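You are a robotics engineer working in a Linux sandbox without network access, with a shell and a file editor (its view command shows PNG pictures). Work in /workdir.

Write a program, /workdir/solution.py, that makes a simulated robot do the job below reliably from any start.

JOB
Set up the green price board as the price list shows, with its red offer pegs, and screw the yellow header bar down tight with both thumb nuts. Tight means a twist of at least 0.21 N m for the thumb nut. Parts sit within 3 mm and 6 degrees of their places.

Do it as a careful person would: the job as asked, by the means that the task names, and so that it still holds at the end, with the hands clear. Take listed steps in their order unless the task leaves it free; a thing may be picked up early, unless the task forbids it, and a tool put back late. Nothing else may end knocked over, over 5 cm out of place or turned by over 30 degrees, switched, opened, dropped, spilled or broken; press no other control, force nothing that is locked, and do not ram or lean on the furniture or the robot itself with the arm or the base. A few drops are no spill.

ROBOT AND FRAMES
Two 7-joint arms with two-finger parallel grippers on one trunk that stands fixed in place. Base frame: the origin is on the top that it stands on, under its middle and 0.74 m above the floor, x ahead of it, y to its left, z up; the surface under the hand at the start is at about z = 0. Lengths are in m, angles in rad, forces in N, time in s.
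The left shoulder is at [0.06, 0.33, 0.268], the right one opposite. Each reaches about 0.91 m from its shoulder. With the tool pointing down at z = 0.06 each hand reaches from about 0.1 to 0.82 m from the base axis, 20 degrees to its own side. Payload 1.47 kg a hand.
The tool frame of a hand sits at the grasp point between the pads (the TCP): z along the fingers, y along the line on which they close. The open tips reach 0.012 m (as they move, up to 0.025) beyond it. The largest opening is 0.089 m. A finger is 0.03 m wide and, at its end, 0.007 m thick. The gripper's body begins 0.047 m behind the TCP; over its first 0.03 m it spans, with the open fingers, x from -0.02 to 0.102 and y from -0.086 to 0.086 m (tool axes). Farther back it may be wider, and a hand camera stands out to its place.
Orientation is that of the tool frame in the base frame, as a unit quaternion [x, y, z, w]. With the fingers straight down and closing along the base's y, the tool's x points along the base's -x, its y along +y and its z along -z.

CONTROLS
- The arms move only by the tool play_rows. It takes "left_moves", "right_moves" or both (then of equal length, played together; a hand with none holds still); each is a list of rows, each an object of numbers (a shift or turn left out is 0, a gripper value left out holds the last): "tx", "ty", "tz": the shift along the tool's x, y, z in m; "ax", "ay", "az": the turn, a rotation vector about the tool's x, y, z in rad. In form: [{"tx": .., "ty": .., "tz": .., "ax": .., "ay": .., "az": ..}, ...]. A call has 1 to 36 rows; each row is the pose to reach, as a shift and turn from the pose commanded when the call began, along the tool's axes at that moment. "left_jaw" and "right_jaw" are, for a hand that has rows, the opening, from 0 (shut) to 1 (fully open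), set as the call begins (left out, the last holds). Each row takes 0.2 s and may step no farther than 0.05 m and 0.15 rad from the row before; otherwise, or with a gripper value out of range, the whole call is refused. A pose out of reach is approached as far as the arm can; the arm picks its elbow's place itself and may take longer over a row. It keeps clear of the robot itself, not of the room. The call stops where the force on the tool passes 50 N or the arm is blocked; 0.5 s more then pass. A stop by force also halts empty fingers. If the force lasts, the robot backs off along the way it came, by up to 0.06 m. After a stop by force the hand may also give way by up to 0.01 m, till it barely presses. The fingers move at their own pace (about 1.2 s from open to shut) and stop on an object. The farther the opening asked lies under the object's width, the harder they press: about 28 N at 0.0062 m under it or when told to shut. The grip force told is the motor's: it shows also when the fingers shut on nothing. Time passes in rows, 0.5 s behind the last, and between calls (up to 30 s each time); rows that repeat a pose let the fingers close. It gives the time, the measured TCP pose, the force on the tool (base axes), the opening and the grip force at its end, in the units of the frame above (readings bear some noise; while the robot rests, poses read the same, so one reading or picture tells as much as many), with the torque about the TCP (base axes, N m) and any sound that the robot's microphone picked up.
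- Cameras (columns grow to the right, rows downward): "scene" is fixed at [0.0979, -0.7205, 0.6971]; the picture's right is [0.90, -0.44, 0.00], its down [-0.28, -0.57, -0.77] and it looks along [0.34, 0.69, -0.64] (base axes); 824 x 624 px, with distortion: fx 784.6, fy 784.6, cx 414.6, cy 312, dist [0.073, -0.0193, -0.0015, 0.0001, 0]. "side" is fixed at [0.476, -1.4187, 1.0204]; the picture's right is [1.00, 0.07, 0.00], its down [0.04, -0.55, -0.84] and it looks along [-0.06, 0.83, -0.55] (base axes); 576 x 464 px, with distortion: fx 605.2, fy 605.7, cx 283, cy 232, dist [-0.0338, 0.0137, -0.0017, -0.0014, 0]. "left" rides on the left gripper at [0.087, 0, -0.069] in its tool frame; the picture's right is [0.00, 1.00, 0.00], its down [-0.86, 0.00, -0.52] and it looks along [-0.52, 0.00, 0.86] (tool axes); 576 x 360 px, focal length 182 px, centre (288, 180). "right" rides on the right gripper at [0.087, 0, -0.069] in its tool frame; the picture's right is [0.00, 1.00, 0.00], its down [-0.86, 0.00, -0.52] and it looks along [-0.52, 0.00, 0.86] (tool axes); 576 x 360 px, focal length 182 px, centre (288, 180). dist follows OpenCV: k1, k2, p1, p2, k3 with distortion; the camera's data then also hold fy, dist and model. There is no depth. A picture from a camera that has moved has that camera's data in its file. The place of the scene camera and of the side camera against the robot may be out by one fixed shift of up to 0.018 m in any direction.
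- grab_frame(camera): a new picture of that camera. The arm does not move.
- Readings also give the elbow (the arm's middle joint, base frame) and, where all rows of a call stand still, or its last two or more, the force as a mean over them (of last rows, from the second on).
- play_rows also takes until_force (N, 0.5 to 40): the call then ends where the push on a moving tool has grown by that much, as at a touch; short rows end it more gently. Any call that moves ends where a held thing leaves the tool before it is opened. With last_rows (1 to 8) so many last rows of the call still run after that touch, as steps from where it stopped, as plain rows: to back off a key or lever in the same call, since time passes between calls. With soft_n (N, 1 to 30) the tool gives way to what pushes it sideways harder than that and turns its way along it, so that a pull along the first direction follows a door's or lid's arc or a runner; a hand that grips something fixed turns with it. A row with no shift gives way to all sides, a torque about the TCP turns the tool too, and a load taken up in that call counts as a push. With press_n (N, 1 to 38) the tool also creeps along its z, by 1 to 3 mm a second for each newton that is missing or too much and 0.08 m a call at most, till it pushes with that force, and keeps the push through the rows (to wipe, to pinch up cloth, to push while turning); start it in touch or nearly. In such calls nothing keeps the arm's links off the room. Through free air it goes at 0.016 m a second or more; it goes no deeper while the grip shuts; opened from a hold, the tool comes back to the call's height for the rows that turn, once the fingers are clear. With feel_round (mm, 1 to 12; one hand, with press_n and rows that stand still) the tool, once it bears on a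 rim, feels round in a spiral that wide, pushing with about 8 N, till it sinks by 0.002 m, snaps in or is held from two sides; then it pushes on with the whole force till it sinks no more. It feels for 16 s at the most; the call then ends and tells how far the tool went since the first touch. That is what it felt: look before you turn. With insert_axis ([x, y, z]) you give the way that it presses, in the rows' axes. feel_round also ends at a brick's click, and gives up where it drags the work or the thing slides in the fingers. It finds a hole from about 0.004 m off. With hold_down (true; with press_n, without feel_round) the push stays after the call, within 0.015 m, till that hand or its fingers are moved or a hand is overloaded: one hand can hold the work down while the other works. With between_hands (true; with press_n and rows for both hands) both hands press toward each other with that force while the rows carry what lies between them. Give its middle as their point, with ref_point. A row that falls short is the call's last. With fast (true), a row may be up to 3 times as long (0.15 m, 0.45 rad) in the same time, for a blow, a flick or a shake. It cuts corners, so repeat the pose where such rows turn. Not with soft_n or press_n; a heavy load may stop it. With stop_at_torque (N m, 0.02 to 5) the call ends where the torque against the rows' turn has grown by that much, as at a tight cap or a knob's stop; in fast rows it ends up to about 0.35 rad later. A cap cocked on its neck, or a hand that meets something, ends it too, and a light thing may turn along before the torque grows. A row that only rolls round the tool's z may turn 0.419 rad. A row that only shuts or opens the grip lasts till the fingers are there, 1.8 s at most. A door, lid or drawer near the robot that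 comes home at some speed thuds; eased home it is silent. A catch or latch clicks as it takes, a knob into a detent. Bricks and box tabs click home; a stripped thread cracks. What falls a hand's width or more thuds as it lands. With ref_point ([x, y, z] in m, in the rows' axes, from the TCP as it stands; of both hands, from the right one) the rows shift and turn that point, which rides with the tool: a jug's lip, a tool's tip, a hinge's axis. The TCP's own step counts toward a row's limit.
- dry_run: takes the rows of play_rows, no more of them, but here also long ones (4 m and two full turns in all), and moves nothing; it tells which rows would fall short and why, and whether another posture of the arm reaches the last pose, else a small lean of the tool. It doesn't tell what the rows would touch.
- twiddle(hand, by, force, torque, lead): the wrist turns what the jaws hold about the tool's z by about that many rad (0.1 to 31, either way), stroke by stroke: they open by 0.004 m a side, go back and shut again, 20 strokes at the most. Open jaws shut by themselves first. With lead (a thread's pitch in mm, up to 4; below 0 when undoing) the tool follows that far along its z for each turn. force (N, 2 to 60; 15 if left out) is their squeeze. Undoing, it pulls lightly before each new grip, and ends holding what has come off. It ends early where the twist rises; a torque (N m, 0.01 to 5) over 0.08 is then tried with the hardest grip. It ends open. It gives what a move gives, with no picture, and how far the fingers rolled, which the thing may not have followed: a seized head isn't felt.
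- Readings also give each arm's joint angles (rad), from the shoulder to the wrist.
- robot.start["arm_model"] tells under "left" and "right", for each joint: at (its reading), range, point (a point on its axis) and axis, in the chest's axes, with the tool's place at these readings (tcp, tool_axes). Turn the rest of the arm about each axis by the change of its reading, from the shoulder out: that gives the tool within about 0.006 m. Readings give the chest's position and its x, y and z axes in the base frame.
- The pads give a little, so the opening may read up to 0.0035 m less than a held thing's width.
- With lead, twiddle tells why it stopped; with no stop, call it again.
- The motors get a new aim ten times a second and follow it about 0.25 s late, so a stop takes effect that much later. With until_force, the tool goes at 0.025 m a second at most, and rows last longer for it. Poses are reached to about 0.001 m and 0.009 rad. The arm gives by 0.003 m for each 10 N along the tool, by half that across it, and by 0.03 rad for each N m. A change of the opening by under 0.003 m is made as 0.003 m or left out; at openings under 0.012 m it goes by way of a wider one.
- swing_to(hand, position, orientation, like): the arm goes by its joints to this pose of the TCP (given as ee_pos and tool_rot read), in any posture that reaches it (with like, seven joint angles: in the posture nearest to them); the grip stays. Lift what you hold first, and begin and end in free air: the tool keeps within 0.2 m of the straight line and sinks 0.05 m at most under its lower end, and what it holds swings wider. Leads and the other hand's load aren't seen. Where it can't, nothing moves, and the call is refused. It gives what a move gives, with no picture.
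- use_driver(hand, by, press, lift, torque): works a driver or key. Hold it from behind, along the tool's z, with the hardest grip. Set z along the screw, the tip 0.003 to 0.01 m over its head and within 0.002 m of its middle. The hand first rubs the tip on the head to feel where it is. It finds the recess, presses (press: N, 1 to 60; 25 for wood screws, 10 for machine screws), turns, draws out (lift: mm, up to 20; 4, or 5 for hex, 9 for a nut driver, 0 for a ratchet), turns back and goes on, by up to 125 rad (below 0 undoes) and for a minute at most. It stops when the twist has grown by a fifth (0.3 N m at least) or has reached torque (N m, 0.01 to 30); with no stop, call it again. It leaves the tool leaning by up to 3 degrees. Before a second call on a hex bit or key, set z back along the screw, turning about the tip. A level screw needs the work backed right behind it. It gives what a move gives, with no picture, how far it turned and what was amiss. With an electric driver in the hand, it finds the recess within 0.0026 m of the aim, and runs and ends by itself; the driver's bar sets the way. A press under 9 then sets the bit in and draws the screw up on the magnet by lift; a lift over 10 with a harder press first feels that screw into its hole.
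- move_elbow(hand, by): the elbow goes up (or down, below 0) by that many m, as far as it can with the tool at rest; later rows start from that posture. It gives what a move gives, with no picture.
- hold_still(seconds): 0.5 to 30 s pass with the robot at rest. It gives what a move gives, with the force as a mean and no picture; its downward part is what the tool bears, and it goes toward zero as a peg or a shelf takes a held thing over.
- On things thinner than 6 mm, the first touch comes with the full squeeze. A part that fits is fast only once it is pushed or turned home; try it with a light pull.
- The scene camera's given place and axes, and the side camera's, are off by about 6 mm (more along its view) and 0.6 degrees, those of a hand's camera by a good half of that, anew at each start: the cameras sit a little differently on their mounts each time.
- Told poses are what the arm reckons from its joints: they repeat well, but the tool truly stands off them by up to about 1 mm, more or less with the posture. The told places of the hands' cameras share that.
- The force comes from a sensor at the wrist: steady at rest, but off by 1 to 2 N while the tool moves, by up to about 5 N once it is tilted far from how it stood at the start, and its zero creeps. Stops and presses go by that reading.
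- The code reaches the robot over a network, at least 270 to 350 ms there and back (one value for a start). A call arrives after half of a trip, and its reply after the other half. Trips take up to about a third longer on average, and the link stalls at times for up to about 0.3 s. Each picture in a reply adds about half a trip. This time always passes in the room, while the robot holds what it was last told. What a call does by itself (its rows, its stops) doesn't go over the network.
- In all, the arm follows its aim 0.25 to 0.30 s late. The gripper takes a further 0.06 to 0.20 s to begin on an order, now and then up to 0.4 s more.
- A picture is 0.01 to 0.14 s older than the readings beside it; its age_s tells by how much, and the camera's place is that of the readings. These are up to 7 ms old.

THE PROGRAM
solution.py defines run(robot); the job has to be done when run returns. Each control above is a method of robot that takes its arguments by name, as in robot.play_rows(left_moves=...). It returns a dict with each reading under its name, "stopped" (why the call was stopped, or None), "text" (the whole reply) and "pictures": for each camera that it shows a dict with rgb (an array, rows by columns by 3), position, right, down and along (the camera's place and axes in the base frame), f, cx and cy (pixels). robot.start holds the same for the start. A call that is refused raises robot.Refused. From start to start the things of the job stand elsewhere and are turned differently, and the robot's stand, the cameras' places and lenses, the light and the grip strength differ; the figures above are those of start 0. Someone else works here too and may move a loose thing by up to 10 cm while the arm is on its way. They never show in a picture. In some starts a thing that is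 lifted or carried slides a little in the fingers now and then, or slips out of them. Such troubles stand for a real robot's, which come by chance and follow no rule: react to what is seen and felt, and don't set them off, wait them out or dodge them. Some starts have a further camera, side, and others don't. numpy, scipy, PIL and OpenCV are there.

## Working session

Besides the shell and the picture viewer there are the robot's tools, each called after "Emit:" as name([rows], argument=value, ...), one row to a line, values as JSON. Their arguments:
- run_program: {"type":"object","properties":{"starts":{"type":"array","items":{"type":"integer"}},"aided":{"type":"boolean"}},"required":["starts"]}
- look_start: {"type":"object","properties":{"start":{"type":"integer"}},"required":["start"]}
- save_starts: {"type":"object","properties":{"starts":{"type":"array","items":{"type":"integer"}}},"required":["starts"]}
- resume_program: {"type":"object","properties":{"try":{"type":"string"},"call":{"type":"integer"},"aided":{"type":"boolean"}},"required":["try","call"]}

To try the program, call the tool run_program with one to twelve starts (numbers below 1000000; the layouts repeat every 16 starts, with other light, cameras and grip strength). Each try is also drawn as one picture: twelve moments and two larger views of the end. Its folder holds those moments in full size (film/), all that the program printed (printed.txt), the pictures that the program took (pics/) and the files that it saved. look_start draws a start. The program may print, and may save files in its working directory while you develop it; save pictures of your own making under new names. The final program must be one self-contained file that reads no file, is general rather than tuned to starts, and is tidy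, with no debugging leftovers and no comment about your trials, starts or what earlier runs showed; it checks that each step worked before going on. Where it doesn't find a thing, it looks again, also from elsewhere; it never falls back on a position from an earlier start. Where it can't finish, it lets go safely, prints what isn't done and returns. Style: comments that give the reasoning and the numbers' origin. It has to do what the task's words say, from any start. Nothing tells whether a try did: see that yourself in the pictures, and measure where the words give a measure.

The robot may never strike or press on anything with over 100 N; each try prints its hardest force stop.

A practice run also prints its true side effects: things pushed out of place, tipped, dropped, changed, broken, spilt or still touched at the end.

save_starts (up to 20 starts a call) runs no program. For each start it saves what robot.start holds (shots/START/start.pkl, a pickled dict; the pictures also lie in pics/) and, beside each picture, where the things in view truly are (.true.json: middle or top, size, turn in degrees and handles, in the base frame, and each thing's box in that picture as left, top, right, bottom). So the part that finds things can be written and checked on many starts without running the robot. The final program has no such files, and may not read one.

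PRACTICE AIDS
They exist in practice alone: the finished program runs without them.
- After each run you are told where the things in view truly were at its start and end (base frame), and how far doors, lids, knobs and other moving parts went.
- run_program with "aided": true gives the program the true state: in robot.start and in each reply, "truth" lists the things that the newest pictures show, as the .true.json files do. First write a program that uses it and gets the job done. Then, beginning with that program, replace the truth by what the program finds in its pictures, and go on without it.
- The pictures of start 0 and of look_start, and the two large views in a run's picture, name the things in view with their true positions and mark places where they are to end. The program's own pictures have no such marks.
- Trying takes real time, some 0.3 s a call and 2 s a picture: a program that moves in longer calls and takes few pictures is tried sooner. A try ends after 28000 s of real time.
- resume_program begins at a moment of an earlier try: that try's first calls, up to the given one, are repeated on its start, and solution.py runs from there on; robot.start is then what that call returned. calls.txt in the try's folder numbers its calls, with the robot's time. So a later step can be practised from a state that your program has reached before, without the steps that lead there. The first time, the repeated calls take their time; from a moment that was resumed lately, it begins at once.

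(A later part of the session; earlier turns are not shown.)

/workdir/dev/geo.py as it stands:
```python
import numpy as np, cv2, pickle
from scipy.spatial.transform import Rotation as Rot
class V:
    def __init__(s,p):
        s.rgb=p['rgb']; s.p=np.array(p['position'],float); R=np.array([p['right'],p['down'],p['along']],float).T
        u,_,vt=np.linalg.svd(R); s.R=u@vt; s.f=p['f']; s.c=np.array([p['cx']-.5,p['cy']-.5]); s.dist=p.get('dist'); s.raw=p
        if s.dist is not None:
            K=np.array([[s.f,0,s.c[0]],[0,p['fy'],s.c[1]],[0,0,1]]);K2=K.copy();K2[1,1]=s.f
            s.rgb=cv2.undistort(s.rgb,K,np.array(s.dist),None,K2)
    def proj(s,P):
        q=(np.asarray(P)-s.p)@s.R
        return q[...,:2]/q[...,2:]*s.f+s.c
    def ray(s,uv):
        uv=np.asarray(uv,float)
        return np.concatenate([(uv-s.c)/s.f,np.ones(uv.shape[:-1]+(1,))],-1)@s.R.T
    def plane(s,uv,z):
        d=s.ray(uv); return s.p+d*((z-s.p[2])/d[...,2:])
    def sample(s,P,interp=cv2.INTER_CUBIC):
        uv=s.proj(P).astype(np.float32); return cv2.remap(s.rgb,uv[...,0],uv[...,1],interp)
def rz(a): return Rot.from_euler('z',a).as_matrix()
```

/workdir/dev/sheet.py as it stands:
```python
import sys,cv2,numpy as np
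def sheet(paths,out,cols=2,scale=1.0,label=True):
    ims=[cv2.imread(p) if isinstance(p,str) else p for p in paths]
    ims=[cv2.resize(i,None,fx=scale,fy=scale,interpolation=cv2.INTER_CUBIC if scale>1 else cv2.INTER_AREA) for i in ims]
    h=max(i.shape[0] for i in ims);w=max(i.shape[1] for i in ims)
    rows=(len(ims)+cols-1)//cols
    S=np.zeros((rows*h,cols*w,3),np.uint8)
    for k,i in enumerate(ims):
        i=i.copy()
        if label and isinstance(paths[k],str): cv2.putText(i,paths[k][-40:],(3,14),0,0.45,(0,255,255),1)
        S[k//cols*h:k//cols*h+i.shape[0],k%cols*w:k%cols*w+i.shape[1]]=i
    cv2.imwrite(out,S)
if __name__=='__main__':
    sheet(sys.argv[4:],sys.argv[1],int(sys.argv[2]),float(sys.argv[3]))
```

Emit:
run_program(starts=[8,24], aided=true)

```text
start 8: the program ran to its end; ended at 220 s after 143 calls; force stops 0; side effects: none; picture: runs/006_start8/film.png
truly, at the start (base frame, m): price board middle [0.286, 0.022, 0.023], turned 5.0 degrees; pine name block middle [0.304, -0.154, 0.016], turned -95.0 degrees; number one block middle [0.349, 0.234, 0.016], turned -80.0 degrees; number two block middle [0.314, 0.354, 0.016], turned -58.0 degrees; number zero block middle [0.404, 0.174, 0.016], turned -98.0 degrees; offer peg middle [0.068, -0.082, 0.012], turned -153.0 degrees; softener name block middle [0.437, -0.063, 0.016], turned -84.0 degrees; number one block middle [0.296, 0.199, 0.016], turned -88.0 degrees; number seven block middle [0.13, 0.045, 0.016], turned -101.0 degrees; number five block middle [0.408, 0.262, 0.016], turned -100.0 degrees; drink mix name block middle [0.218, -0.165, 0.016], turned -56.0 degrees; number three block middle [0.22, 0.185, 0.016], turned -73.0 degrees; number four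 block middle [0.354, 0.18, 0.016], turned -94.0 degrees; number nine block middle [0.136, 0.131, 0.016], turned -73.0 degrees; offer peg middle [0.353, -0.217, 0.012], turned -98.0 degrees; header bar middle [0.432, -0.242, 0.006], turned -84.0 degrees
truly, at the end (base frame, m): price board middle [0.286, 0.022, 0.023], turned 5.0 degrees; pine name block middle [0.304, -0.154, 0.016], turned -95.0 degrees; number one block middle [0.349, 0.234, 0.016], turned -80.0 degrees; number two block middle [0.314, 0.354, 0.016], turned -58.0 degrees; number zero block middle [0.404, 0.174, 0.016], turned -98.0 degrees; offer peg middle [0.068, -0.082, 0.012], turned -153.0 degrees; softener name block middle [0.437, -0.063, 0.016], turned -84.0 degrees; number one block middle [0.296, 0.199, 0.016], turned -88.0 degrees; number seven block middle [0.13, 0.045, 0.016], turned -101.0 degrees; number five block middle [0.408, 0.262, 0.016], turned -100.0 degrees; drink mix name block middle [0.218, -0.165, 0.016], turned -56.0 degrees; number three block middle [0.22, 0.185, 0.016], turned -73.0 degrees; number four block middle [0.354, 0.18, 0.016], turned -94.0 degrees; number nine block middle [0.136, 0.131, 0.016], turned -73.0 degrees; offer peg middle [0.353, -0.217, 0.012], turned -98.0 degrees; header bar middle [0.432, -0.242, 0.006], turned -84.0 degrees
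 {'camera': 'scene'} -> None None ['scene'] 1.6s
grab_frame {'camera': 'side'} -> None None ['side'] 1.2s
grab_frame {'camera': 'right'} -> None None ['right'] 0.7s
grab_frame {'camera': 'right'} -> None None ['right'] 1.4s
grab_frame {'camera': 'right'} -> None None ['right'] 0.8s
grab_frame {'camera': 'right'} -> None None ['right'] 0.7s
grab_frame {'camera': 'right'} -> None None ['right'] 0.7s
grab_frame {'camera': 'right'} -> None None ['right'] 1.1s
grab_frame {'camera': 'right'} -> None None ['right'] 0.8s
grab_frame {'camera': 'right'} -> None None ['right'] 0.6s
grab_frame {'camera': 'right'} -> None None ['right'] 1.0s
grab_frame {'camera': 'right'} -> None None ['right'] 0.7s
grab_frame {'camera': 'right'} -> None None ['right'] 0.6s
grab_frame {'camera': 'right'} -> None None ['right'] 0.6s
grab_frame {'camera': 'right'} -> None None ['right'] 0.7s
grab_frame {'camera': 'right'} -> None None ['right'] 1.1s
grab_frame {'camera': 'right'} -> None None ['right'] 0.7s
grab_frame {'camera': 'scene'} -> None None ['scene'] 1.5s
grab_frame {'camera': 'side'} -> None None ['side'] 1.0s
grab_frame {'camera': 'left'} -> None None ['left'] 0.7s
grab_frame {'camera': 'left'} -> None None ['left'] 0.7s
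grab_frame {'camera': 'left'} -> None None ['left'] 0.7s
grab_frame {'camera': 'left'} -> None None ['left'] 0.8s
grab_frame {'camera': 'left'} -> None None ['left'] 1.1s
grab_frame {'camera': 'left'} -> None None ['left'] 0.8s
grab_frame {'camera': 'left'} -> None None ['left'] 0.7s
grab_frame {'camera': 'left'} -> None None ['left'] 0.6s
grab_frame {'camera': 'left'} -> None None ['left'] 0.6s
grab_frame {'camera': 'left'} -> None None ['left'] 1.0s
grab_frame {'camera': 'left'} -> None None ['left'] 0.6s
grab_frame {'camera': 'left'} -> None None ['left'] 0.6s
grab_frame {'camera': 'left'} -> None None ['left'] 0.9s
refused [0.22004778 0.24499998 0.085     ] it found no way there; nothing moved
grab_frame {'camera': 'left'} -> None None ['left'] 0.6s
grab_frame {'camera': 'left'} -> None None ['left'] 1.1s
grab_frame {'camera': 'left'} -> None None ['left'] 0.6s
grab_frame {'camera': 'left'} -> None None ['left'] 0.7s
grab_frame {'camera': 'left'} -> None None ['left'] 0.7s
grab_frame {'camera': 'left'} -> None None ['left'] 0.6s
grab_frame {'camera': 'left'} -> None None ['left'] 0.6s
grab_frame {'camera': 'scene'} -> None None ['scene'] 1.5s
grab_frame {'camera': 'side'} -> None None ['side'] 0.8s
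grab_frame {'camera': 'left'} -> None None ['left'] 0.6s

start 24: the program ran to its end; ended at 215 s after 143 calls; force stops 0; side effects: none; picture: runs/006_start24/film.png
truly, at the start (base frame, m): price board middle [0.286, 0.022, 0.023], turned 5.0 degrees; pine name block middle [0.304, -0.154, 0.016], turned -95.0 degrees; number one block middle [0.349, 0.234, 0.016], turned -80.0 degrees; number two block middle [0.314, 0.354, 0.016], turned -58.0 degrees; number zero block middle [0.404, 0.174, 0.016], turned -98.0 degrees; offer peg middle [0.068, -0.082, 0.012], turned -153.0 degrees; softener name block middle [0.437, -0.063, 0.016], turned -84.0 degrees; number one block middle [0.296, 0.199, 0.016], turned -88.0 degrees; number seven block middle [0.13, 0.045, 0.016], turned -101.0 degrees; number five block middle [0.408, 0.262, 0.016], turned -100.0 degrees; drink mix name block middle [0.218, -0.165, 0.016], turned -56.0 degrees; number three block middle [0.22, 0.185, 0.016], turned -73.0 degrees; number four block middle [0.354, 0.18, 0.016], turned -94.0 degrees; number nine block middle [0.136, 0.131, 0.016], turned -73.0 degrees; offer peg middle [0.353, -0.217, 0.012], turned -98.0 degrees; header bar middle [0.432, -0.242, 0.006], turned -84.0 degrees
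truly, at the end (base frame, m): price board middle [0.286, 0.022, 0.023], turned 5.0 degrees; pine name block middle [0.304, -0.154, 0.016], turned -95.0 degrees; number one block middle [0.349, 0.234, 0.016], turned -80.0 degrees; number two block middle [0.314, 0.354, 0.016], turned -58.0 degrees; number zero block middle [0.404, 0.174, 0.016], turned -98.0 degrees; softener name block middle [0.437, -0.063, 0.016], turned -84.0 degrees; number one block middle [0.296, 0.199, 0.016], turned -88.0 degrees; number seven block middle [0.13, 0.045, 0.016], turned -101.0 degrees; number five block middle [0.408, 0.262, 0.016], turned -100.0 degrees; drink mix name block middle [0.218, -0.165, 0.016], turned -56.0 degrees; number three block middle [0.22, 0.185, 0.016], turned -73.0 degrees; number four block middle [0.354, 0.18, 0.016], turned -94.0 degrees; number nine block middle [0.136, 0.131, 0.016], turned -73.0 degrees; offer peg middle [0.353, -0.217, 0.012], turned -98.0 degrees; header bar middle [0.432, -0.242, 0.006], turned -84.0 degrees; thumb nut middle [0.225, -0.269, 0.008], turned -131.0 degrees
 {'camera': 'scene'} -> None None ['scene'] 1.7s
grab_frame {'camera': 'side'} -> None None ['side'] 1.1s
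grab_frame {'camera': 'right'} -> None None ['right'] 0.7s
grab_frame {'camera': 'right'} -> None None ['right'] 0.8s
grab_frame {'camera': 'right'} -> None None ['right'] 0.7s
grab_frame {'camera': 'right'} -> None None ['right'] 0.7s
grab_frame {'camera': 'right'} -> None None ['right'] 0.7s
grab_frame {'camera': 'right'} -> None None ['right'] 1.1s
grab_frame {'camera': 'right'} -> None None ['right'] 0.6s
grab_frame {'camera': 'right'} -> None None ['right'] 0.8s
grab_frame {'camera': 'right'} -> None None ['right'] 1.1s
grab_frame {'camera': 'right'} -> None None ['right'] 0.6s
grab_frame {'camera': 'right'} -> None None ['right'] 0.6s
grab_frame {'camera': 'right'} -> None None ['right'] 0.6s
grab_frame {'camera': 'right'} -> None None ['right'] 0.6s
grab_frame {'camera': 'right'} -> None None ['right'] 1.1s
grab_frame {'camera': 'right'} -> None None ['right'] 0.7s
grab_frame {'camera': 'scene'} -> None None ['scene'] 1.6s
grab_frame {'camera': 'side'} -> None None ['side'] 1.0s
grab_frame {'camera': 'left'} -> None None ['left'] 0.7s
grab_frame {'camera': 'left'} -> None None ['left'] 0.7s
grab_frame {'camera': 'left'} -> None None ['left'] 0.7s
grab_frame {'camera': 'left'} -> None None ['left'] 0.8s
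grab_frame {'camera': 'left'} -> None None ['left'] 0.8s
grab_frame {'camera': 'left'} -> None None ['left'] 0.9s
grab_frame {'camera': 'left'} -> None None ['left'] 0.7s
grab_frame {'camera': 'left'} -> None None ['left'] 0.6s
grab_frame {'camera': 'left'} -> None None ['left'] 0.6s
grab_frame {'camera': 'left'} -> None None ['left'] 0.9s
grab_frame {'camera': 'left'} -> None None ['left'] 0.6s
grab_frame {'camera': 'left'} -> None None ['left'] 0.6s
grab_frame {'camera': 'left'} -> None None ['left'] 1.1s
refused [0.22004778 0.24499998 0.085     ] it found no way there; nothing moved
grab_frame {'camera': 'left'} -> None None ['left'] 0.6s
grab_frame {'camera': 'left'} -> None None ['left'] 1.0s
grab_frame {'camera': 'left'} -> None None ['left'] 0.6s
grab_frame {'camera': 'left'} -> None None ['left'] 0.7s
grab_frame {'camera': 'left'} -> None None ['left'] 0.7s
grab_frame {'camera': 'left'} -> None None ['left'] 0.7s
grab_frame {'camera': 'left'} -> None None ['left'] 0.6s
grab_frame {'camera': 'scene'} -> None None ['scene'] 1.5s
grab_frame {'camera': 'side'} -> None None ['side'] 0.9s
grab_frame {'camera': 'left'} -> None None ['left'] 0.6s
```

```bash
cd /workdir && cat > dev/meas.py <<'E'
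import sys; sys.path.insert(0,'dev')
from geo import *
from sheet import sheet
from scipy.ndimage import map_coordinates, gaussian_filter
from scipy.optimize import least_squares
import copy
def samples(segs,n):
    A=segs[:,0];B=segs[:,1]
    idx=np.repeat(np.arange(len(segs)),n); t=np.concatenate([np.linspace(0.12,0.88,k) for k in n])
    return A[idx]+(B-A)[idx]*t[:,None],(B-A)[idx],idx
def fingers(v):
    g=v.rgb.max(2); m=(cv2.GaussianBlur(g,(0,0),1)<32).astype(np.uint8); m[:190]=0
    m=cv2.morphologyEx(m,cv2.MORPH_OPEN,np.ones((7,7),np.uint8)); m[325:]=1
    return cv2.dilate(m,np.ones((11,11),np.uint8))>0
def measure(v,P,T,rng,thr=4):
    uv=v.proj(P); t=v.proj(P+1e-4*T/np.linalg.norm(T,axis=1,keepdims=True))-uv; t/=np.linalg.norm(t,axis=1,keepdims=True); n=np.c_[t[:,1],-t[:,0]]
    s=np.arange(-rng-1,rng+1.01,0.25)
    if not hasattr(v,'F'): v.F=v.rgb.astype(np.float32); v.M=fingers(v)
    prof=0
    for a in(-1,0,1):
        G=(uv[:,None]+n[:,None]*s[None,:,None]+a*t[:,None]).astype(np.float32)
        prof=prof+cv2.remap(v.F,G[...,0],G[...,1],cv2.INTER_CUBIC)/3
    g=np.linalg.norm(prof[:,4:]-prof[:,:-4],axis=2); s2=s[2:-2]
    pk=(g[:,1:-1]>=g[:,:-2])&(g[:,1:-1]>g[:,2:]); sc=np.where(pk,g[:,1:-1]*np.exp(-0.5*(s2[1:-1]/rng)**2),0)
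    k=sc.argmax(1)+1; i=np.arange(len(k)); a,b,c=g[i,k-1],g[i,k],g[i,k+1]
    d=s2[k]+0.25*0.5*(a-c)/np.minimum(a-2*b+c,-1e-6)
    H,W=v.M.shape; ok=(uv[:,0]>4)&(uv[:,0]<W-5)&(uv[:,1]>4)&(uv[:,1]<H-5)&((P-v.p)@v.R[:,2]>0.02)
    ui=np.clip(uv,0,[W-1,H-1]).astype(int); ok&=~v.M[ui[:,1],ui[:,0]]&(sc.max(1)>thr)
    return uv+n*d[:,None],n,ok,b
def shifted(v,c):
    w=copy.copy(v); w.p=v.p+v.R@c[:3]; w.R=v.R@Rot.from_rotvec(c[3:6]).as_matrix(); return w
def overlay(v,segs,scale=3,crop=None):
    im=cv2.resize(cv2.cvtColor(v.rgb,cv2.COLOR_RGB2BGR),None,fx=scale,fy=scale,interpolation=cv2.INTER_CUBIC)
    for a,b in segs:
        if min((a-v.p)@v.R[:,2],(b-v.p)@v.R[:,2])<0.01: continue
        uv=((v.proj(np.array([a,b]))+.5)*scale-.5)*16; cv2.line(im,tuple(uv[0].astype(int)),tuple(uv[1].astype(int)),(255,0,255),1,cv2.LINE_AA,4)
    if crop is not None:
        c=((v.proj(crop[0])+.5)*scale).astype(int); r=crop[1]; im=cv2.copyMakeBorder(im,r,r,r,r,0)[max(c[1],0):c[1]+2*r,max(c[0],0):c[0]+2*r]
    return im
def rect(x,y,w,h,z):
    c=np.array([[x-w/2,y-h/2,z],[x+w/2,y-h/2,z],[x+w/2,y+h/2,z],[x-w/2,y+h/2,z]]); return [(c[i],c[(i+1)%4]) for i in range(4)]
E
cat > dev/m_board.py <<'E'
from meas import *
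names='z W H y0 pitch ph nx nw dx dp dw px ps'.split()
d0=np.array([16,200,218,25,52,31.5,-61,57.5,-11,31,27.5,85,13])/1000
def board(d):
    z,W,H,y0,pitch,ph,nx,nw,dx,dp,dw,px,ps=d
    S=rect(0,0,0.2,0.218,z)
    for r in range(3):
        y=y0-r*pitch; S+=rect(nx,y,nw,ph,z)+rect(px,y,ps,ps,z)
        for k in range(3): S+=rect(dx+k*dp,y,dw,ph,z)
    return np.array(S)
for run in sys.argv[1:]:
  P=pickle.load(open(f'runs/{run}/pics.pkl','rb')); cal={}
  for h in('right','left'):
    vs=[V(p) for p in P if p['tag']=='board' and p['cam']==h]
    n=np.maximum(2,(np.linalg.norm(np.diff(board(d0),axis=1)[:,0],axis=1)/0.004).astype(int))
    x=np.r_[0.286,0.022,np.radians(5),np.zeros(6),d0,np.zeros(6*len(vs))]
    def pts(x):
        Pm,T,idx=samples(board(x[9:22]),n); R=rz(x[2]); return Pm@R.T+[x[0],x[1],0],T@R.T
    def cam(x,i): return shifted(vs[i],x[3:9]+x[22+6*i:28+6*i])
    for rng,sd in [(10,1e-6),(7,1e-6),(5,1e-6),(3,1e-6),(2,1e-3),(1.5,2e-3),(1.2,2e-3),(1.2,2e-3)]:
        Pw,T=pts(x); M=[measure(cam(x,i),Pw,T,rng) for i in range(len(vs))]
        def res(x):
            Pw,T=pts(x); r=[((cam(x,i).proj(Pw)-m[0])*m[1]).sum(1)[m[2]] for i,m in enumerate(M)]
            r=np.concatenate(r); s=rng/4; r=np.sign(r)*s*np.sqrt(np.log1p((r/s)**2))
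            return np.r_[r/0.5,(x[9:22]-d0)/np.r_[3e-3,np.full(12,sd)],x[22:]/np.tile([4e-4]*3+[1e-3]*3,len(vs))*3,x[3:9]/np.repeat([0.004,0.006],3)]
        x=least_squares(res,x,x_scale=1e-3,max_nfev=6).x
    print(run,h,'pose',np.round(x[:2]*1000,2),np.round(np.degrees(x[2]),2),'cam',np.round(x[3:9]*1000,2))
    print('   ',' '.join(f'{a}={b*1000:.2f}' for a,b in zip(names,x[9:22])),' per-view rms',np.round(x[22:].reshape(-1,6).std(0)*1000,2))
    cal[h]=x[3:9]; cal[h+'b']=x[:3]
  pickle.dump(cal,open(f'runs/{run}/cal.pkl','wb'))
R=rz(x[2]); cv2.imwrite('view/a.png',overlay(cam(x,1),board(x[9:22])@R.T+[x[0],x[1],0]))
E
time python3 dev/m_board.py 006_start8 006_start24
```

```text
006_start8 right pose [284.77  21.08] 5.33 cam [-3.46 -1.84  3.54  1.1  -2.46 -2.74]
    z=17.41 W=200.00 H=218.00 y0=22.11 pitch=52.00 ph=31.03 nx=-61.88 nw=57.16 dx=-11.94 dp=30.93 dw=27.20 px=82.99 ps=12.91  per-view rms [0.07 0.12 0.09 0.11 0.06 0.06]
006_start8 left pose [285.86  22.45] 5.29 cam [ 2.86 -4.35 -5.81  1.89 -7.34  1.15]
    z=17.38 W=200.00 H=218.00 y0=21.88 pitch=51.97 ph=30.75 nx=-61.90 nw=56.80 dx=-11.99 dp=30.91 dw=27.07 px=82.96 ps=12.54  per-view rms [0.08 0.13 0.06 0.15 0.11 0.07]
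006_start24 right pose [285.43  22.31] 5.4 cam [-0.92  1.61 -6.22 -2.74  4.07 -1.39]
    z=17.36 W=200.00 H=218.00 y0=22.04 pitch=52.00 ph=31.10 nx=-61.86 nw=57.19 dx=-11.91 dp=30.93 dw=27.21 px=83.01 ps=13.02  per-view rms [0.13 0.05 0.11 0.13 0.17 0.07]
006_start24 left pose [285.21  22.3 ] 5.27 cam [ 1.07 -2.34  0.59  4.42  4.32 -1.13]
    z=18.61 W=200.00 H=218.00 y0=21.96 pitch=51.98 ph=30.87 nx=-61.88 nw=56.98 dx=-11.90 dp=30.91 dw=27.07 px=83.01 ps=12.67  per-view rms [0.09 0.07 0.08 0.11 0.14 0.07]
real	0m45.896s
user	1m3.722s
sys	0m1.769s
```

View /workdir/view/a.png

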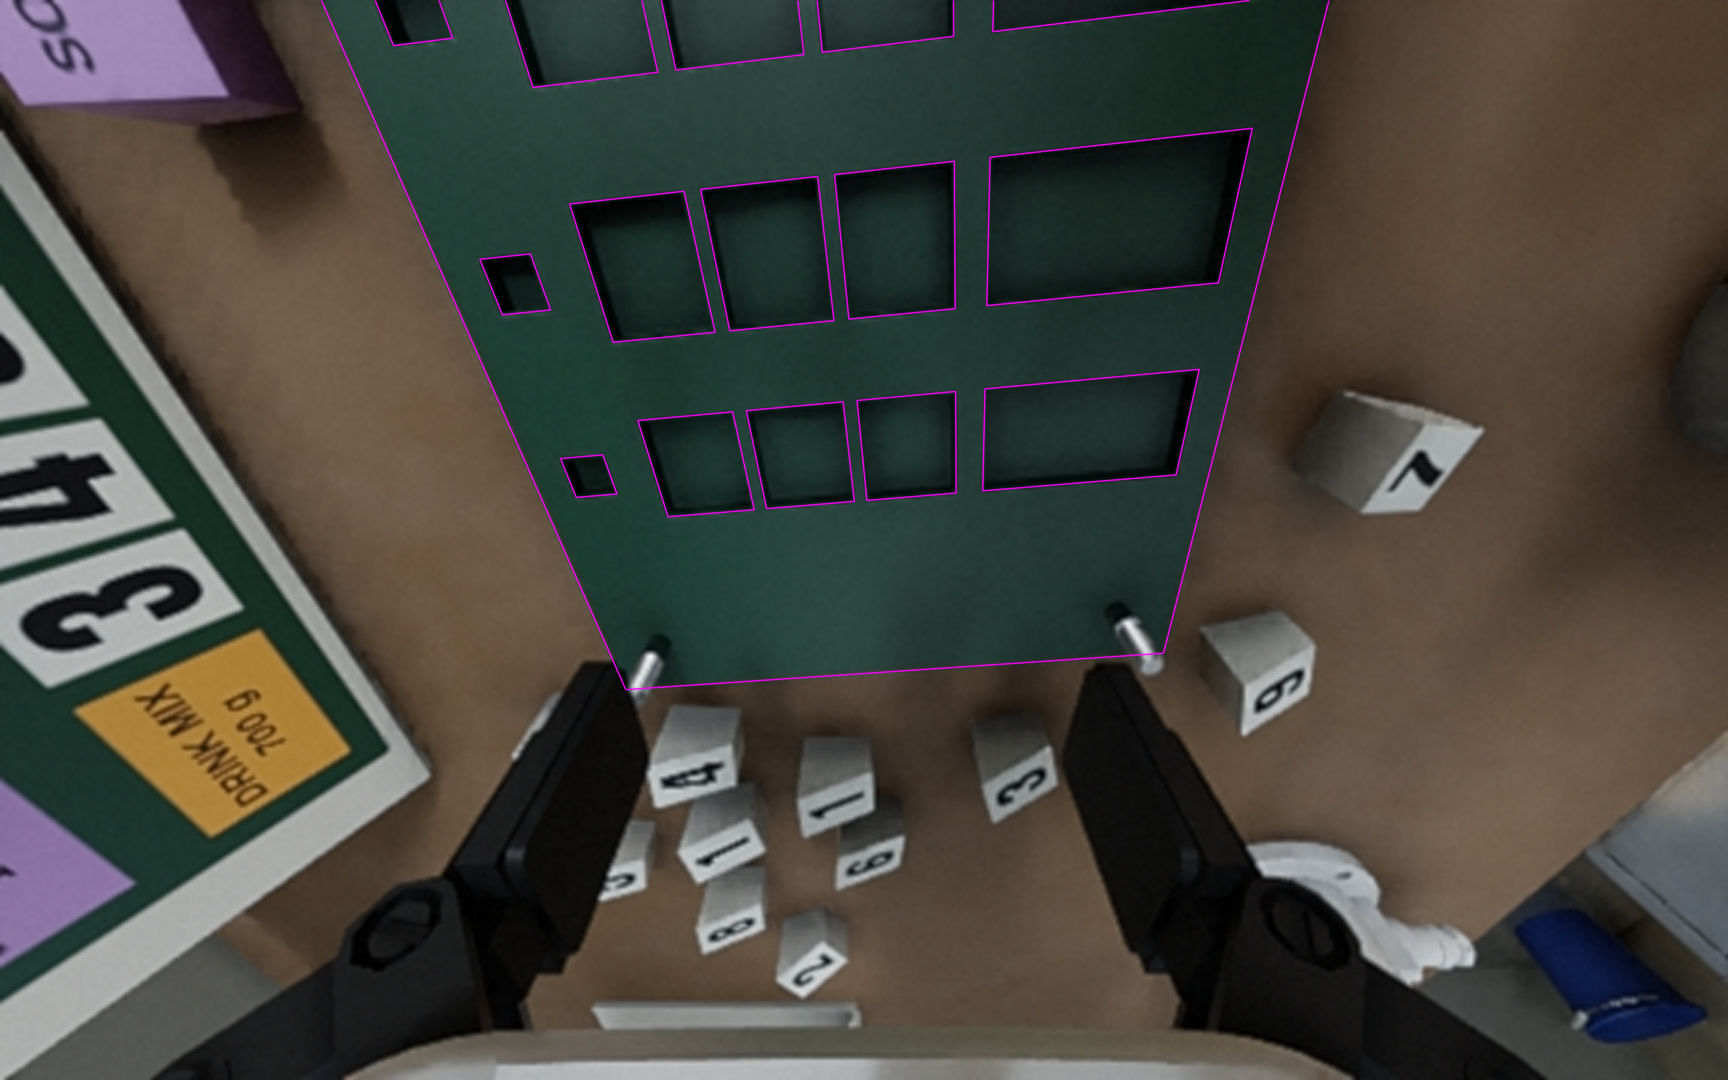

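```bash
cd /workdir && python3 - <<'E'
import sys; sys.path.insert(0,'dev')
from meas import *
P=pickle.load(open('runs/006_start24/pics.pkl','rb'))
print([(i,p['cam'][0],p['tag'][:9]) for i,p in enumerate(P)])
ims=[cv2.cvtColor(P[i]['rgb'],cv2.COLOR_RGB2BGR) for i in (10,11,12,20,21,22,23,24,48)]
sheet(ims,'view/a.png',3,1.1)
sheet([cv2.cvtColor(P[i]['rgb'],cv2.COLOR_RGB2BGR) for i in (8,9,25,26)],'view/b.png',2,1.1)
E
```

```text
[(0, 'r', 'board'), (1, 'r', 'board'), (2, 'r', 'board'), (3, 'r', 'board'), (4, 'r', 'board'), (5, 'r', 'board'), (6, 'r', 'board'), (7, 'r', 'board'), (8, 's', ''), (9, 's', ''), (10, 'r', 'sign'), (11, 'r', 'sign'), (12, 'r', 'sign'), (13, 'r', 'pine name'), (14, 'r', 'pine name'), (15, 'r', 'drink mix'), (16, 'r', 'drink mix'), (17, 'r', 'softener '), (18, 'r', 'softener '), (19, 'r', 'bar'), (20, 'r', 'bar'), (21, 'r', 'peg'), (22, 'r', 'peg'), (23, 'r', 'nut'), (24, 'r', 'nut'), (25, 's', ''), (26, 's', ''), (27, 'l', 'board'), (28, 'l', 'board'), (29, 'l', 'board'), (30, 'l', 'board'), (31, 'l', 'board'), (32, 'l', 'board'), (33, 'l', 'board'), (34, 'l', 'board'), (35, 'l', 'number on'), (36, 'l', 'number tw'), (37, 'l', 'number ze'), (38, 'l', 'number se'), (39, 'l', 'number fi'), (40, 'l', 'number fo'), (41, 'l', 'number ni'), (42, 'l', 'blocks'), (43, 'l', 'blocks'), (44, 'l', 'blocks'), (45, 'l', 'blocks'), (46, 'l', 'blocks'), (47, 's', ''), (48, 's', ''), (49, 'l', 'sign')]
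```

View /workdir/view/a.png

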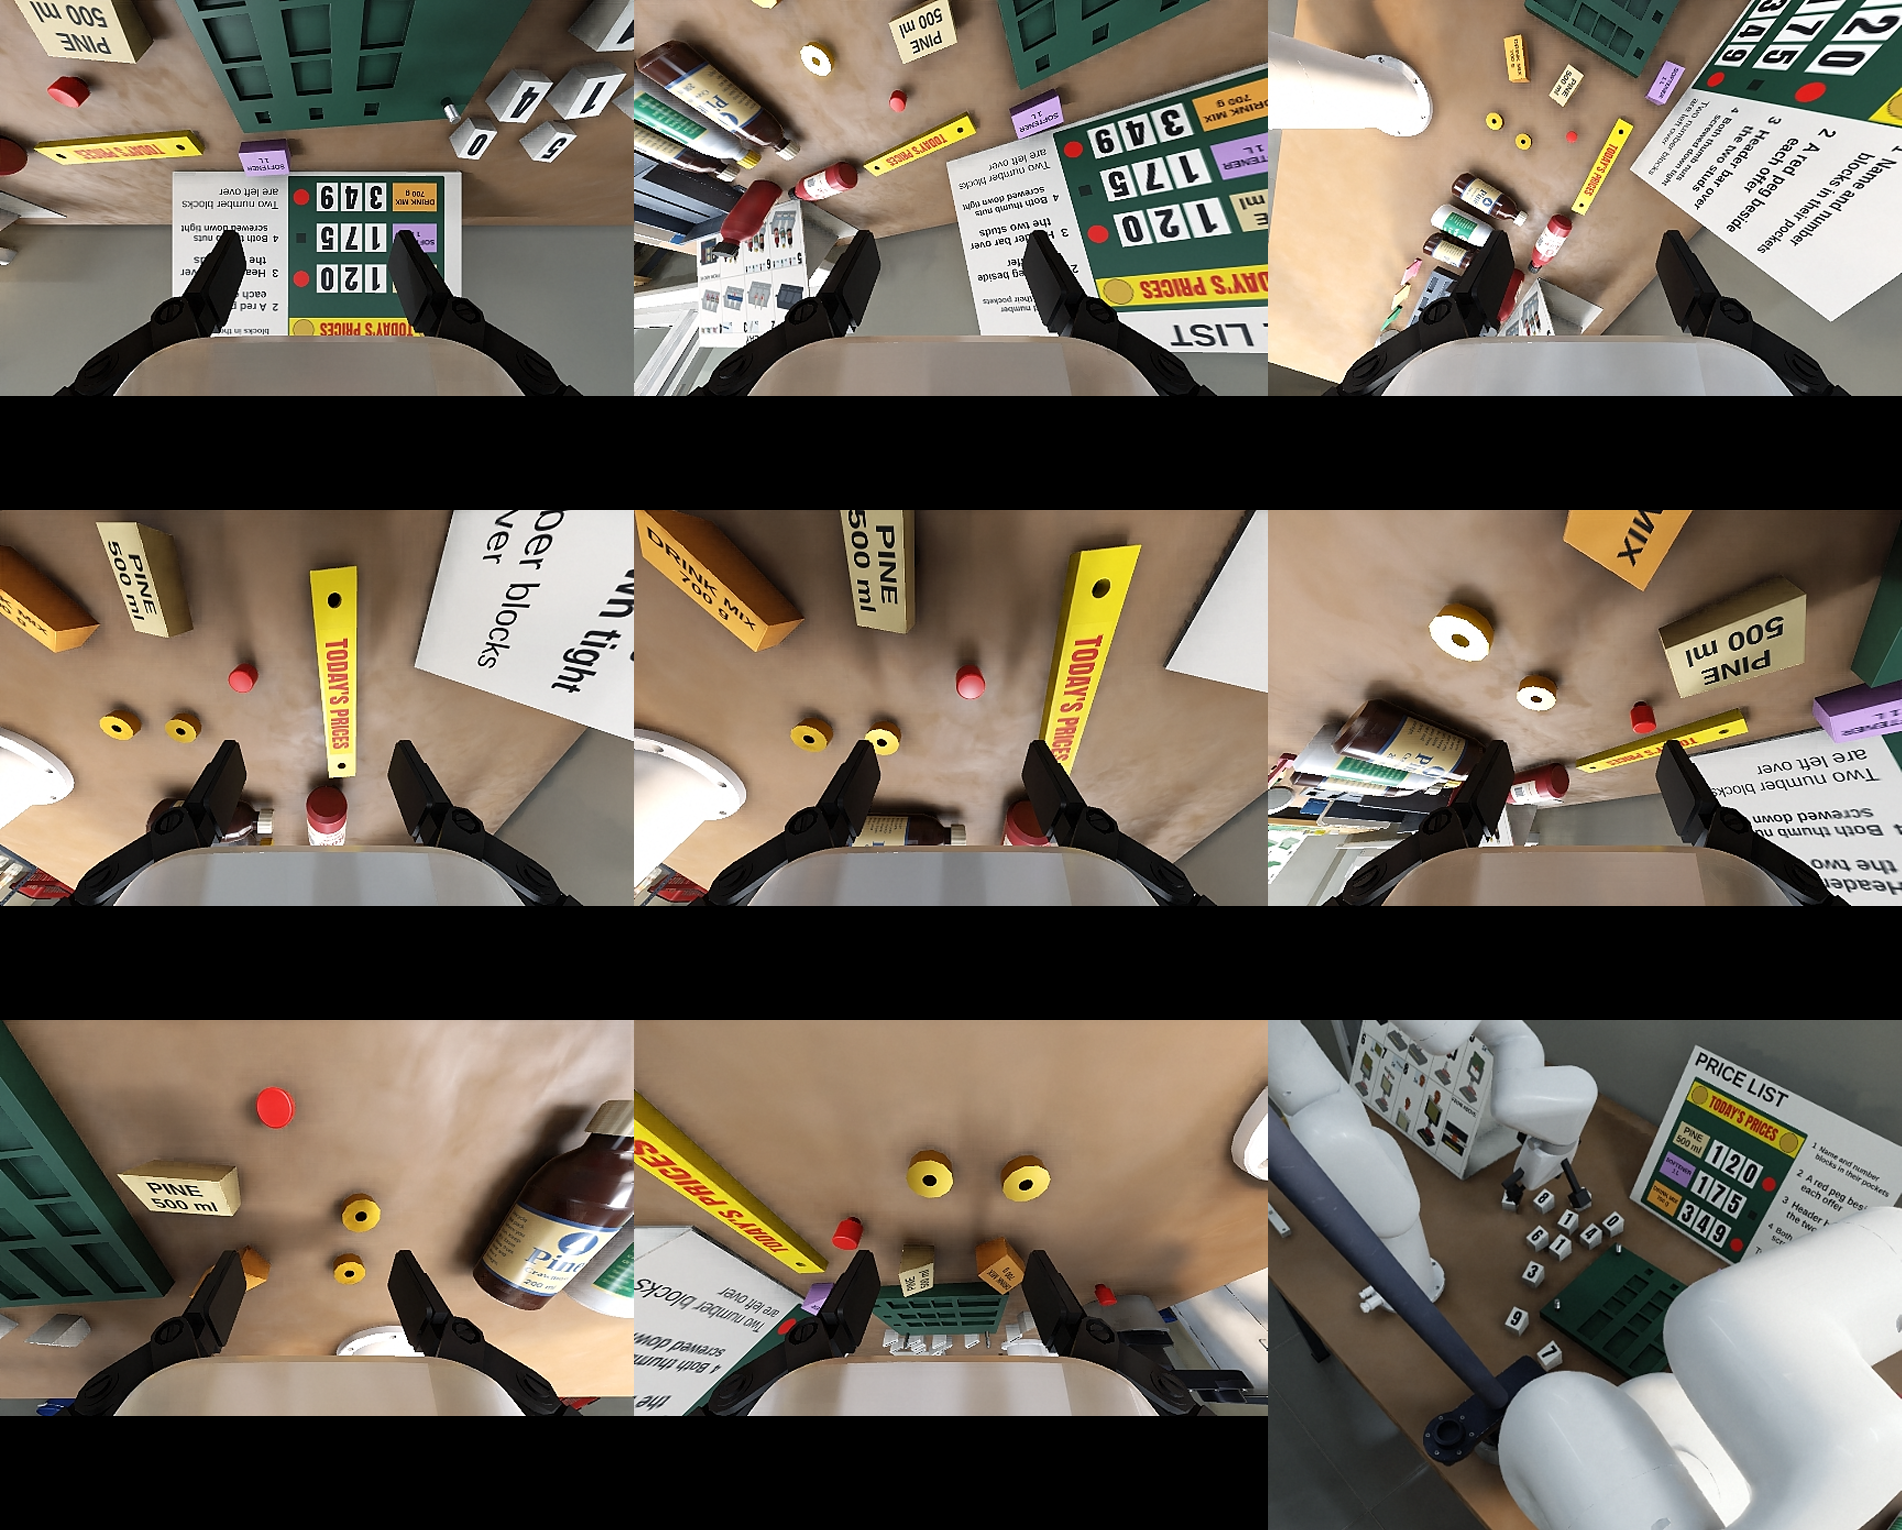

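```bash
cd /workdir && cat > dev/m_parts.py <<'E'
from meas import *
def load(run):
    P=pickle.load(open(f'runs/{run}/pics.pkl','rb')); cal=pickle.load(open(f'runs/{run}/cal.pkl','rb'))
    return [shifted(V(p),cal[p['cam']]) if p['cam'] in cal else V(p) for p in P],cal
def crop(v,c,r,out=300):
    uv=v.proj(np.array(c)); d=(np.array(c)-v.p)@v.R[:,2]; rp=r/d*v.f; s=out/2/rp
    M=np.array([[s,0,out/2-uv[0]*s],[0,s,out/2-uv[1]*s]])
    return cv2.warpAffine(cv2.cvtColor(v.rgb,cv2.COLOR_RGB2BGR),M,(out,out),flags=cv2.INTER_CUBIC)
def good(v,c,m=25):
    uv=v.proj(np.array(c)); d=(np.array(c)-v.p)@v.R[:,2]
    if not(d>0.03 and m<uv[0]<v.rgb.shape[1]-m and m<uv[1]<v.rgb.shape[0]-m): return False
    if not hasattr(v,'M'): v.F=v.rgb.astype(np.float32); v.M=fingers(v)
    return not v.M[int(uv[1])-8:int(uv[1])+8,int(uv[0])-8:int(uv[0])+8].any()
if __name__=='__main__':
    ims=[]
    vs=load('006_start8')[0]+load('006_start24')[0]; vs=[v for v in vs if v.dist is None]
    b=rz(np.radians(5.3))
    for c,r in([[0.353,-0.217,0.012],0.022],[[0.068,-0.082,0.012],0.022],[[0.225,-0.269,0.008],0.026],[b@[-0.08,0.088,0.03]+[0.2855,0.022,0],0.024]):
        g=[v for v in vs if good(v,c)]
        g.sort(key=lambda v:((np.array(c)-v.p)@v.R[:,2])*(0.1+(v.p[2]-c[2])/np.linalg.norm(v.p-c))**2)
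        ims+=[crop(v,c,r) for v in g[:6]]
    sheet(ims,'view/a.png',6)
E
python3 dev/m_parts.py
```

```text
(no output)
```

View /workdir/view/a.png

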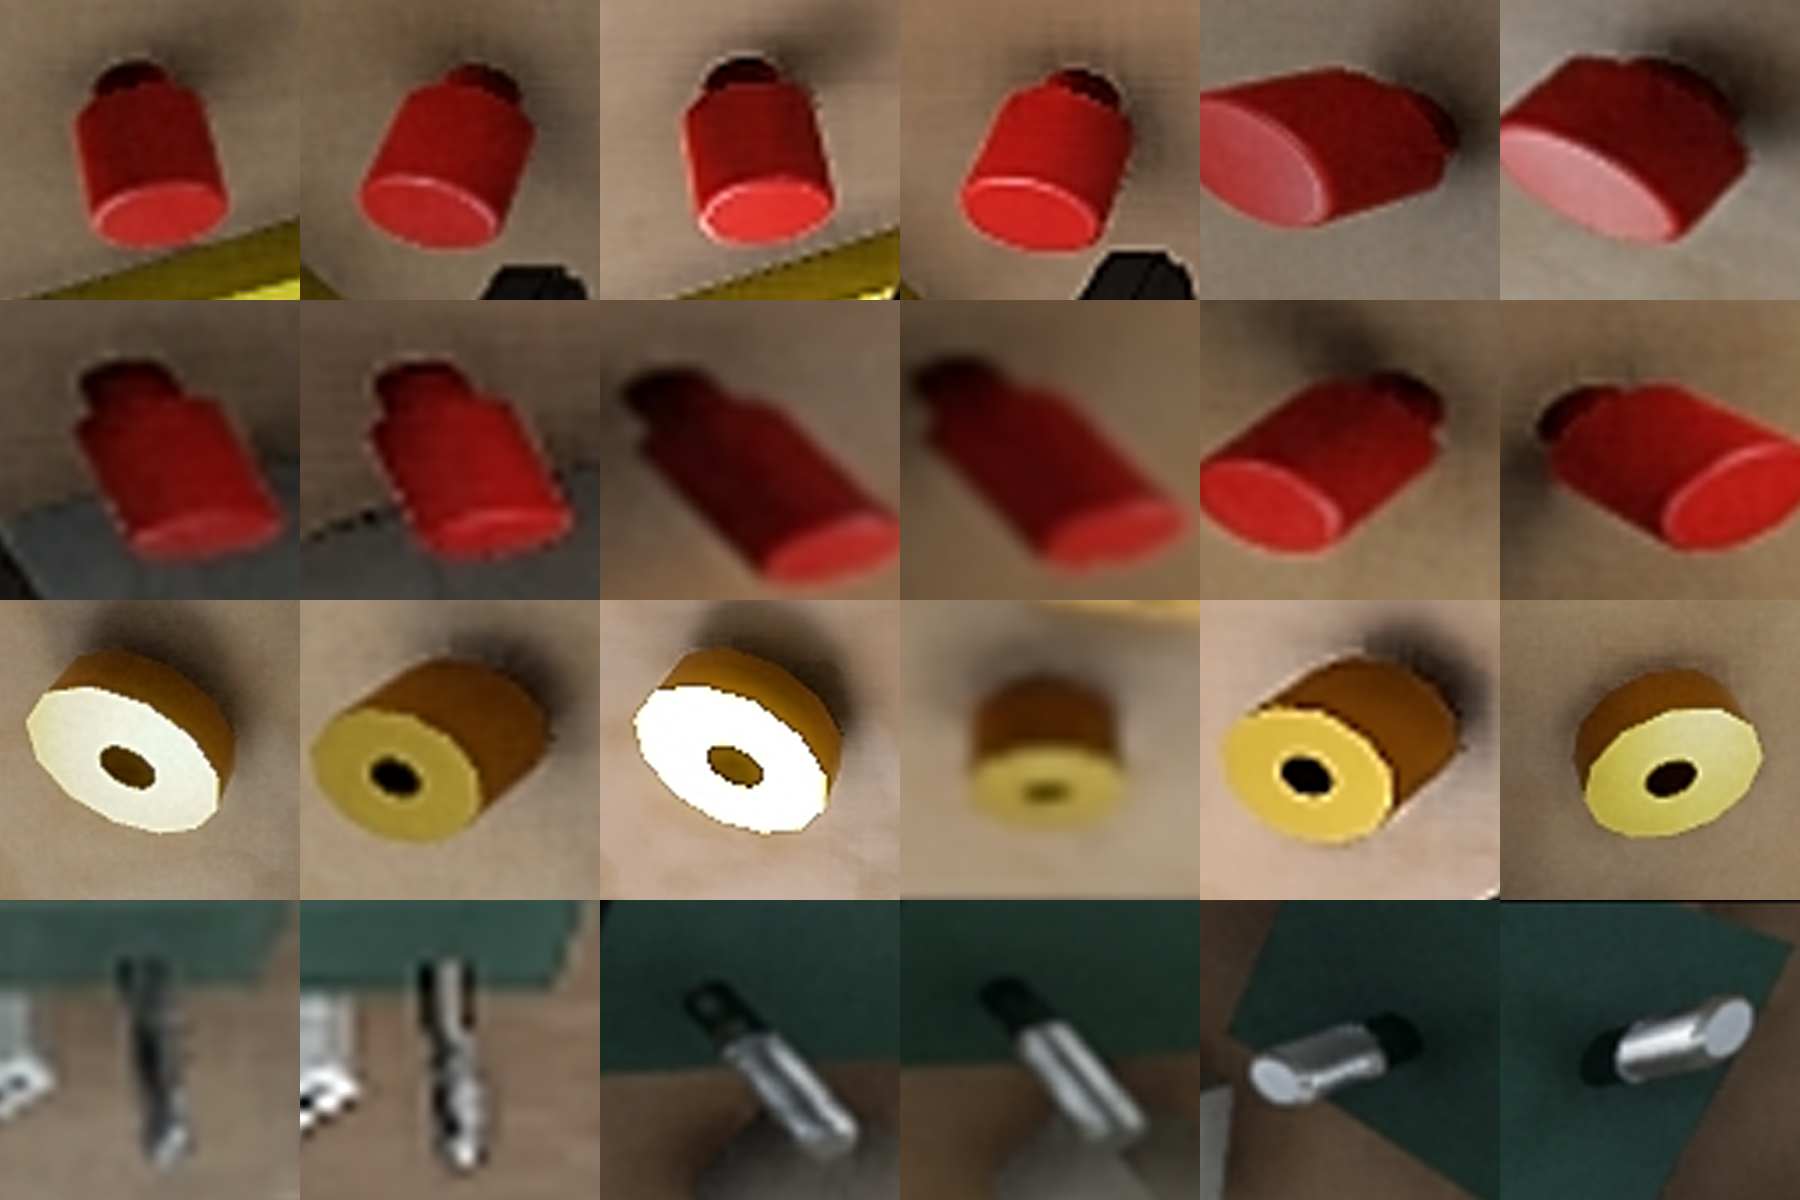

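```bash
cd /workdir && cat > dev/m2.py <<'E'
from m_parts import *
def prism_edges(bot,top,cam,smooth=False):
    n=len(bot); S=[]; c=(bot.mean(0)+top.mean(0))/2
    def front(a,b,d):
        N=np.cross(b-a,d-a); N*=np.sign(N@(a-c)); return N@(cam-a)>0
    side=[front(bot[i],bot[(i+1)%n],top[i]) for i in range(n)]; ft=front(top[0],top[1],top[2])
    for i in range(n):
        j=(i+1)%n
        S+=[(top[i],top[j],ft or side[i]),(bot[i],bot[j],side[i]),(bot[i],top[i],(side[i]!=side[i-1]) if smooth else (side[i] or side[i-1]))]
    return S
def ring(x,y,r,z,n=24,ph=0):
    a=ph+np.arange(n)*2*np.pi/n; return np.c_[x+r*np.cos(a),y+r*np.sin(a),np.full(n,z)]
def loop(P): return [(P[i],P[(i+1)%len(P)],True) for i in range(len(P))]
def fit(name,model,x0,vs,c,step=0.002,rngs=(4,3,2,1.5,1.2),show=0.03,nv=8):
    g=[v for v in vs if good(v,c)]; g.sort(key=lambda v:np.linalg.norm(v.p-c)); g=g[:nv]
    x=np.r_[x0,np.zeros(2*len(g))]; k=len(x0)
    def cam(x,i): return shifted(g[i],np.r_[x[k+2*i:k+2*i+2],0,0,0,0])
    for rng in rngs:
        M=[]
        for i,v in enumerate(g):
            S=model(x[:k],v.p); vis=np.array([s[2] for s in S]); seg=np.array([s[:2] for s in S])[vis]
            n=np.maximum(1,(np.linalg.norm(seg[:,1]-seg[:,0],axis=1)/step).astype(int)); P,T,_=samples(seg,n)
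            M.append((vis,n,measure(cam(x,i),P,T,rng,8)))
        def res(x):
            seg=np.array([s[:2] for s in model(x[:k],g[0].p)])
            r=np.concatenate([((cam(x,i).proj(samples(seg[vis],n)[0])-m[0])*m[1]).sum(1)[m[2]] for i,(vis,n,m) in enumerate(M)])
            s=rng/3; r=np.sign(r)*s*np.sqrt(np.log1p((r/s)**2))
            return np.r_[r/0.5,x[k:]/1e-4,(x[:k]-x0)/0.05]
        x=least_squares(res,x,x_scale=1e-3,max_nfev=4).x
    print(name,np.round(x[:k]*1000,2))
    v=cam(x,0); d=(c-v.p)@v.R[:,2]; sc=max(1,int(150/(show/d*v.f)))
    ims.append(overlay(v,[s[:2] for s in model(x[:k],v.p) if s[2]],sc,(c,150)))
    return x[:k]
def wedge(x,cam):
    X,Y,yaw,w,d,h0,h1=x; R=rz(yaw)
    b=np.array([[-w,-d,0],[w,-d,0],[w,d,0],[-w,d,0]])/2; t=b+np.c_[[0]*4,[0]*4,[h0,h0,h1,h1]]
    return prism_edges(b@R.T+[X,Y,0],t@R.T+[X,Y,0],cam)
ims=[]
if __name__=='__main__':
  for run in('006_start8','006_start24'):
    vs,cal=load(run); R=[v for v in vs if v.raw['cam']=='right']; L=[v for v in vs if v.raw['cam']=='left']
    fit('pine',wedge,np.r_[.304,-.154,np.radians(-95),.056,.03,.018,.032],R,np.array([.304,-.154,.02]),show=0.04)
    fit('two',wedge,np.r_[.314,.354,np.radians(-58),.026,.03,.018,.032],L,np.array([.314,.354,.02]))
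    fit('nut',lambda x,c:prism_edges(ring(x[0],x[1],x[2],0,12,x[5]),ring(x[0],x[1],x[2],x[3],12,x[5]),c,True)+loop(ring(x[0],x[1],x[4],x[3],12)),np.r_[.225,-.269,.015,.016,.004,np.radians(-131)],R,np.array([.225,-.269,.01]))
    def peg(x,c):
        S=prism_edges(ring(x[0],x[1],x[2],x[4]),ring(x[0],x[1],x[2],x[3]),c,True)
        low=(c[2]-0.007)/np.hypot(c[0]-x[0],c[1]-x[1])<1.0
        return S+[(a,b,v and low and a[2]==0 and b[2]==0) for a,b,v in prism_edges(ring(x[0],x[1],x[5],0),ring(x[0],x[1],x[5],x[4]),c,True)]
    fit('peg',peg,np.r_[.353,-.217,.0095,.024,.007,.006],R,np.array([.353,-.217,.012]),nv=12)
    def bar(x,c):
        X,Y,yaw,w,d,h,hx,hr=x; Q=rz(yaw); b=np.array([[-w,-d,0],[w,-d,0],[w,d,0],[-w,d,0]])/2; o=np.array([X,Y,0])
        return prism_edges(b@Q.T+o,(b+[0,0,h])@Q.T+o,c)+loop(ring(hx,0,hr,h,12)@Q.T+o)+loop(ring(-hx,0,hr,h,12)@Q.T+o)
    fit('bar',bar,np.r_[.432,-.242,np.radians(-84),.196,.03,.012,.08,.0047],R,np.array([.424,-.165,.012]),step=0.004)
    for h,G in(('right',R),('left',L)):
      bx,by,ba=cal[h+'b']; Q=rz(ba); o=np.array([bx,by,0])
      for sx in(-1,1):
        fit('stud '+h,lambda x,c:[(a,b,v and b[2]>0.03) for a,b,v in prism_edges(ring(x[0],x[1],x[2],.026,16)@Q.T+o,ring(x[0],x[1],x[2],x[3],16)@Q.T+o,c,True)],np.r_[sx*.08,.089,.004,.045],G,Q@[sx*.08,.089,.035]+o,show=0.02,nv=6)
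  sheet(ims,'view/a.png',6)
E
time python3 dev/m2.py
```

```text
pine [  302.5   -154.15 -1650.79    55.86    29.86    19.65    31.6 ]
two [  312.58   355.05 -1029.95    26.44    30.07    19.06    31.95]
nut [  223.49  -268.62    14.04    14.89     4.05 -2294.13]
peg [ 351.58 -217.33    9.17   23.13    6.97    5.07]
bar [  430.08  -242.   -1471.08   195.95    29.99    11.44    80.       4.57]
stud right [-80.34  88.38   3.46  42.43]
stud right [79.18 86.7   3.64 44.95]
stud left [-80.62  87.71   3.31  43.74]
stud left [79.19 86.94  3.35 44.82]
pine [  303.02  -152.83 -1648.75    55.92    29.91    19.47    31.43]
two [  313.11   354.96 -1026.26    26.38    30.15    20.24    32.79]
nut [  224.    -267.52    14.07    14.78     4.1  -2293.14]
peg [ 352.16 -216.07    9.2    23.06    6.78    5.23]
bar [  430.76  -240.59 -1469.9    195.99    29.99    11.36    80.03     4.61]
stud right [-79.75  87.5    3.47  44.47]
stud right [79.61 86.77  3.87 43.95]
stud left [-79.4   87.46   3.44  46.21]
stud left [79.84 87.1   3.81 44.99]
real	0m35.345s
user	0m45.964s
sys	0m2.972s
```

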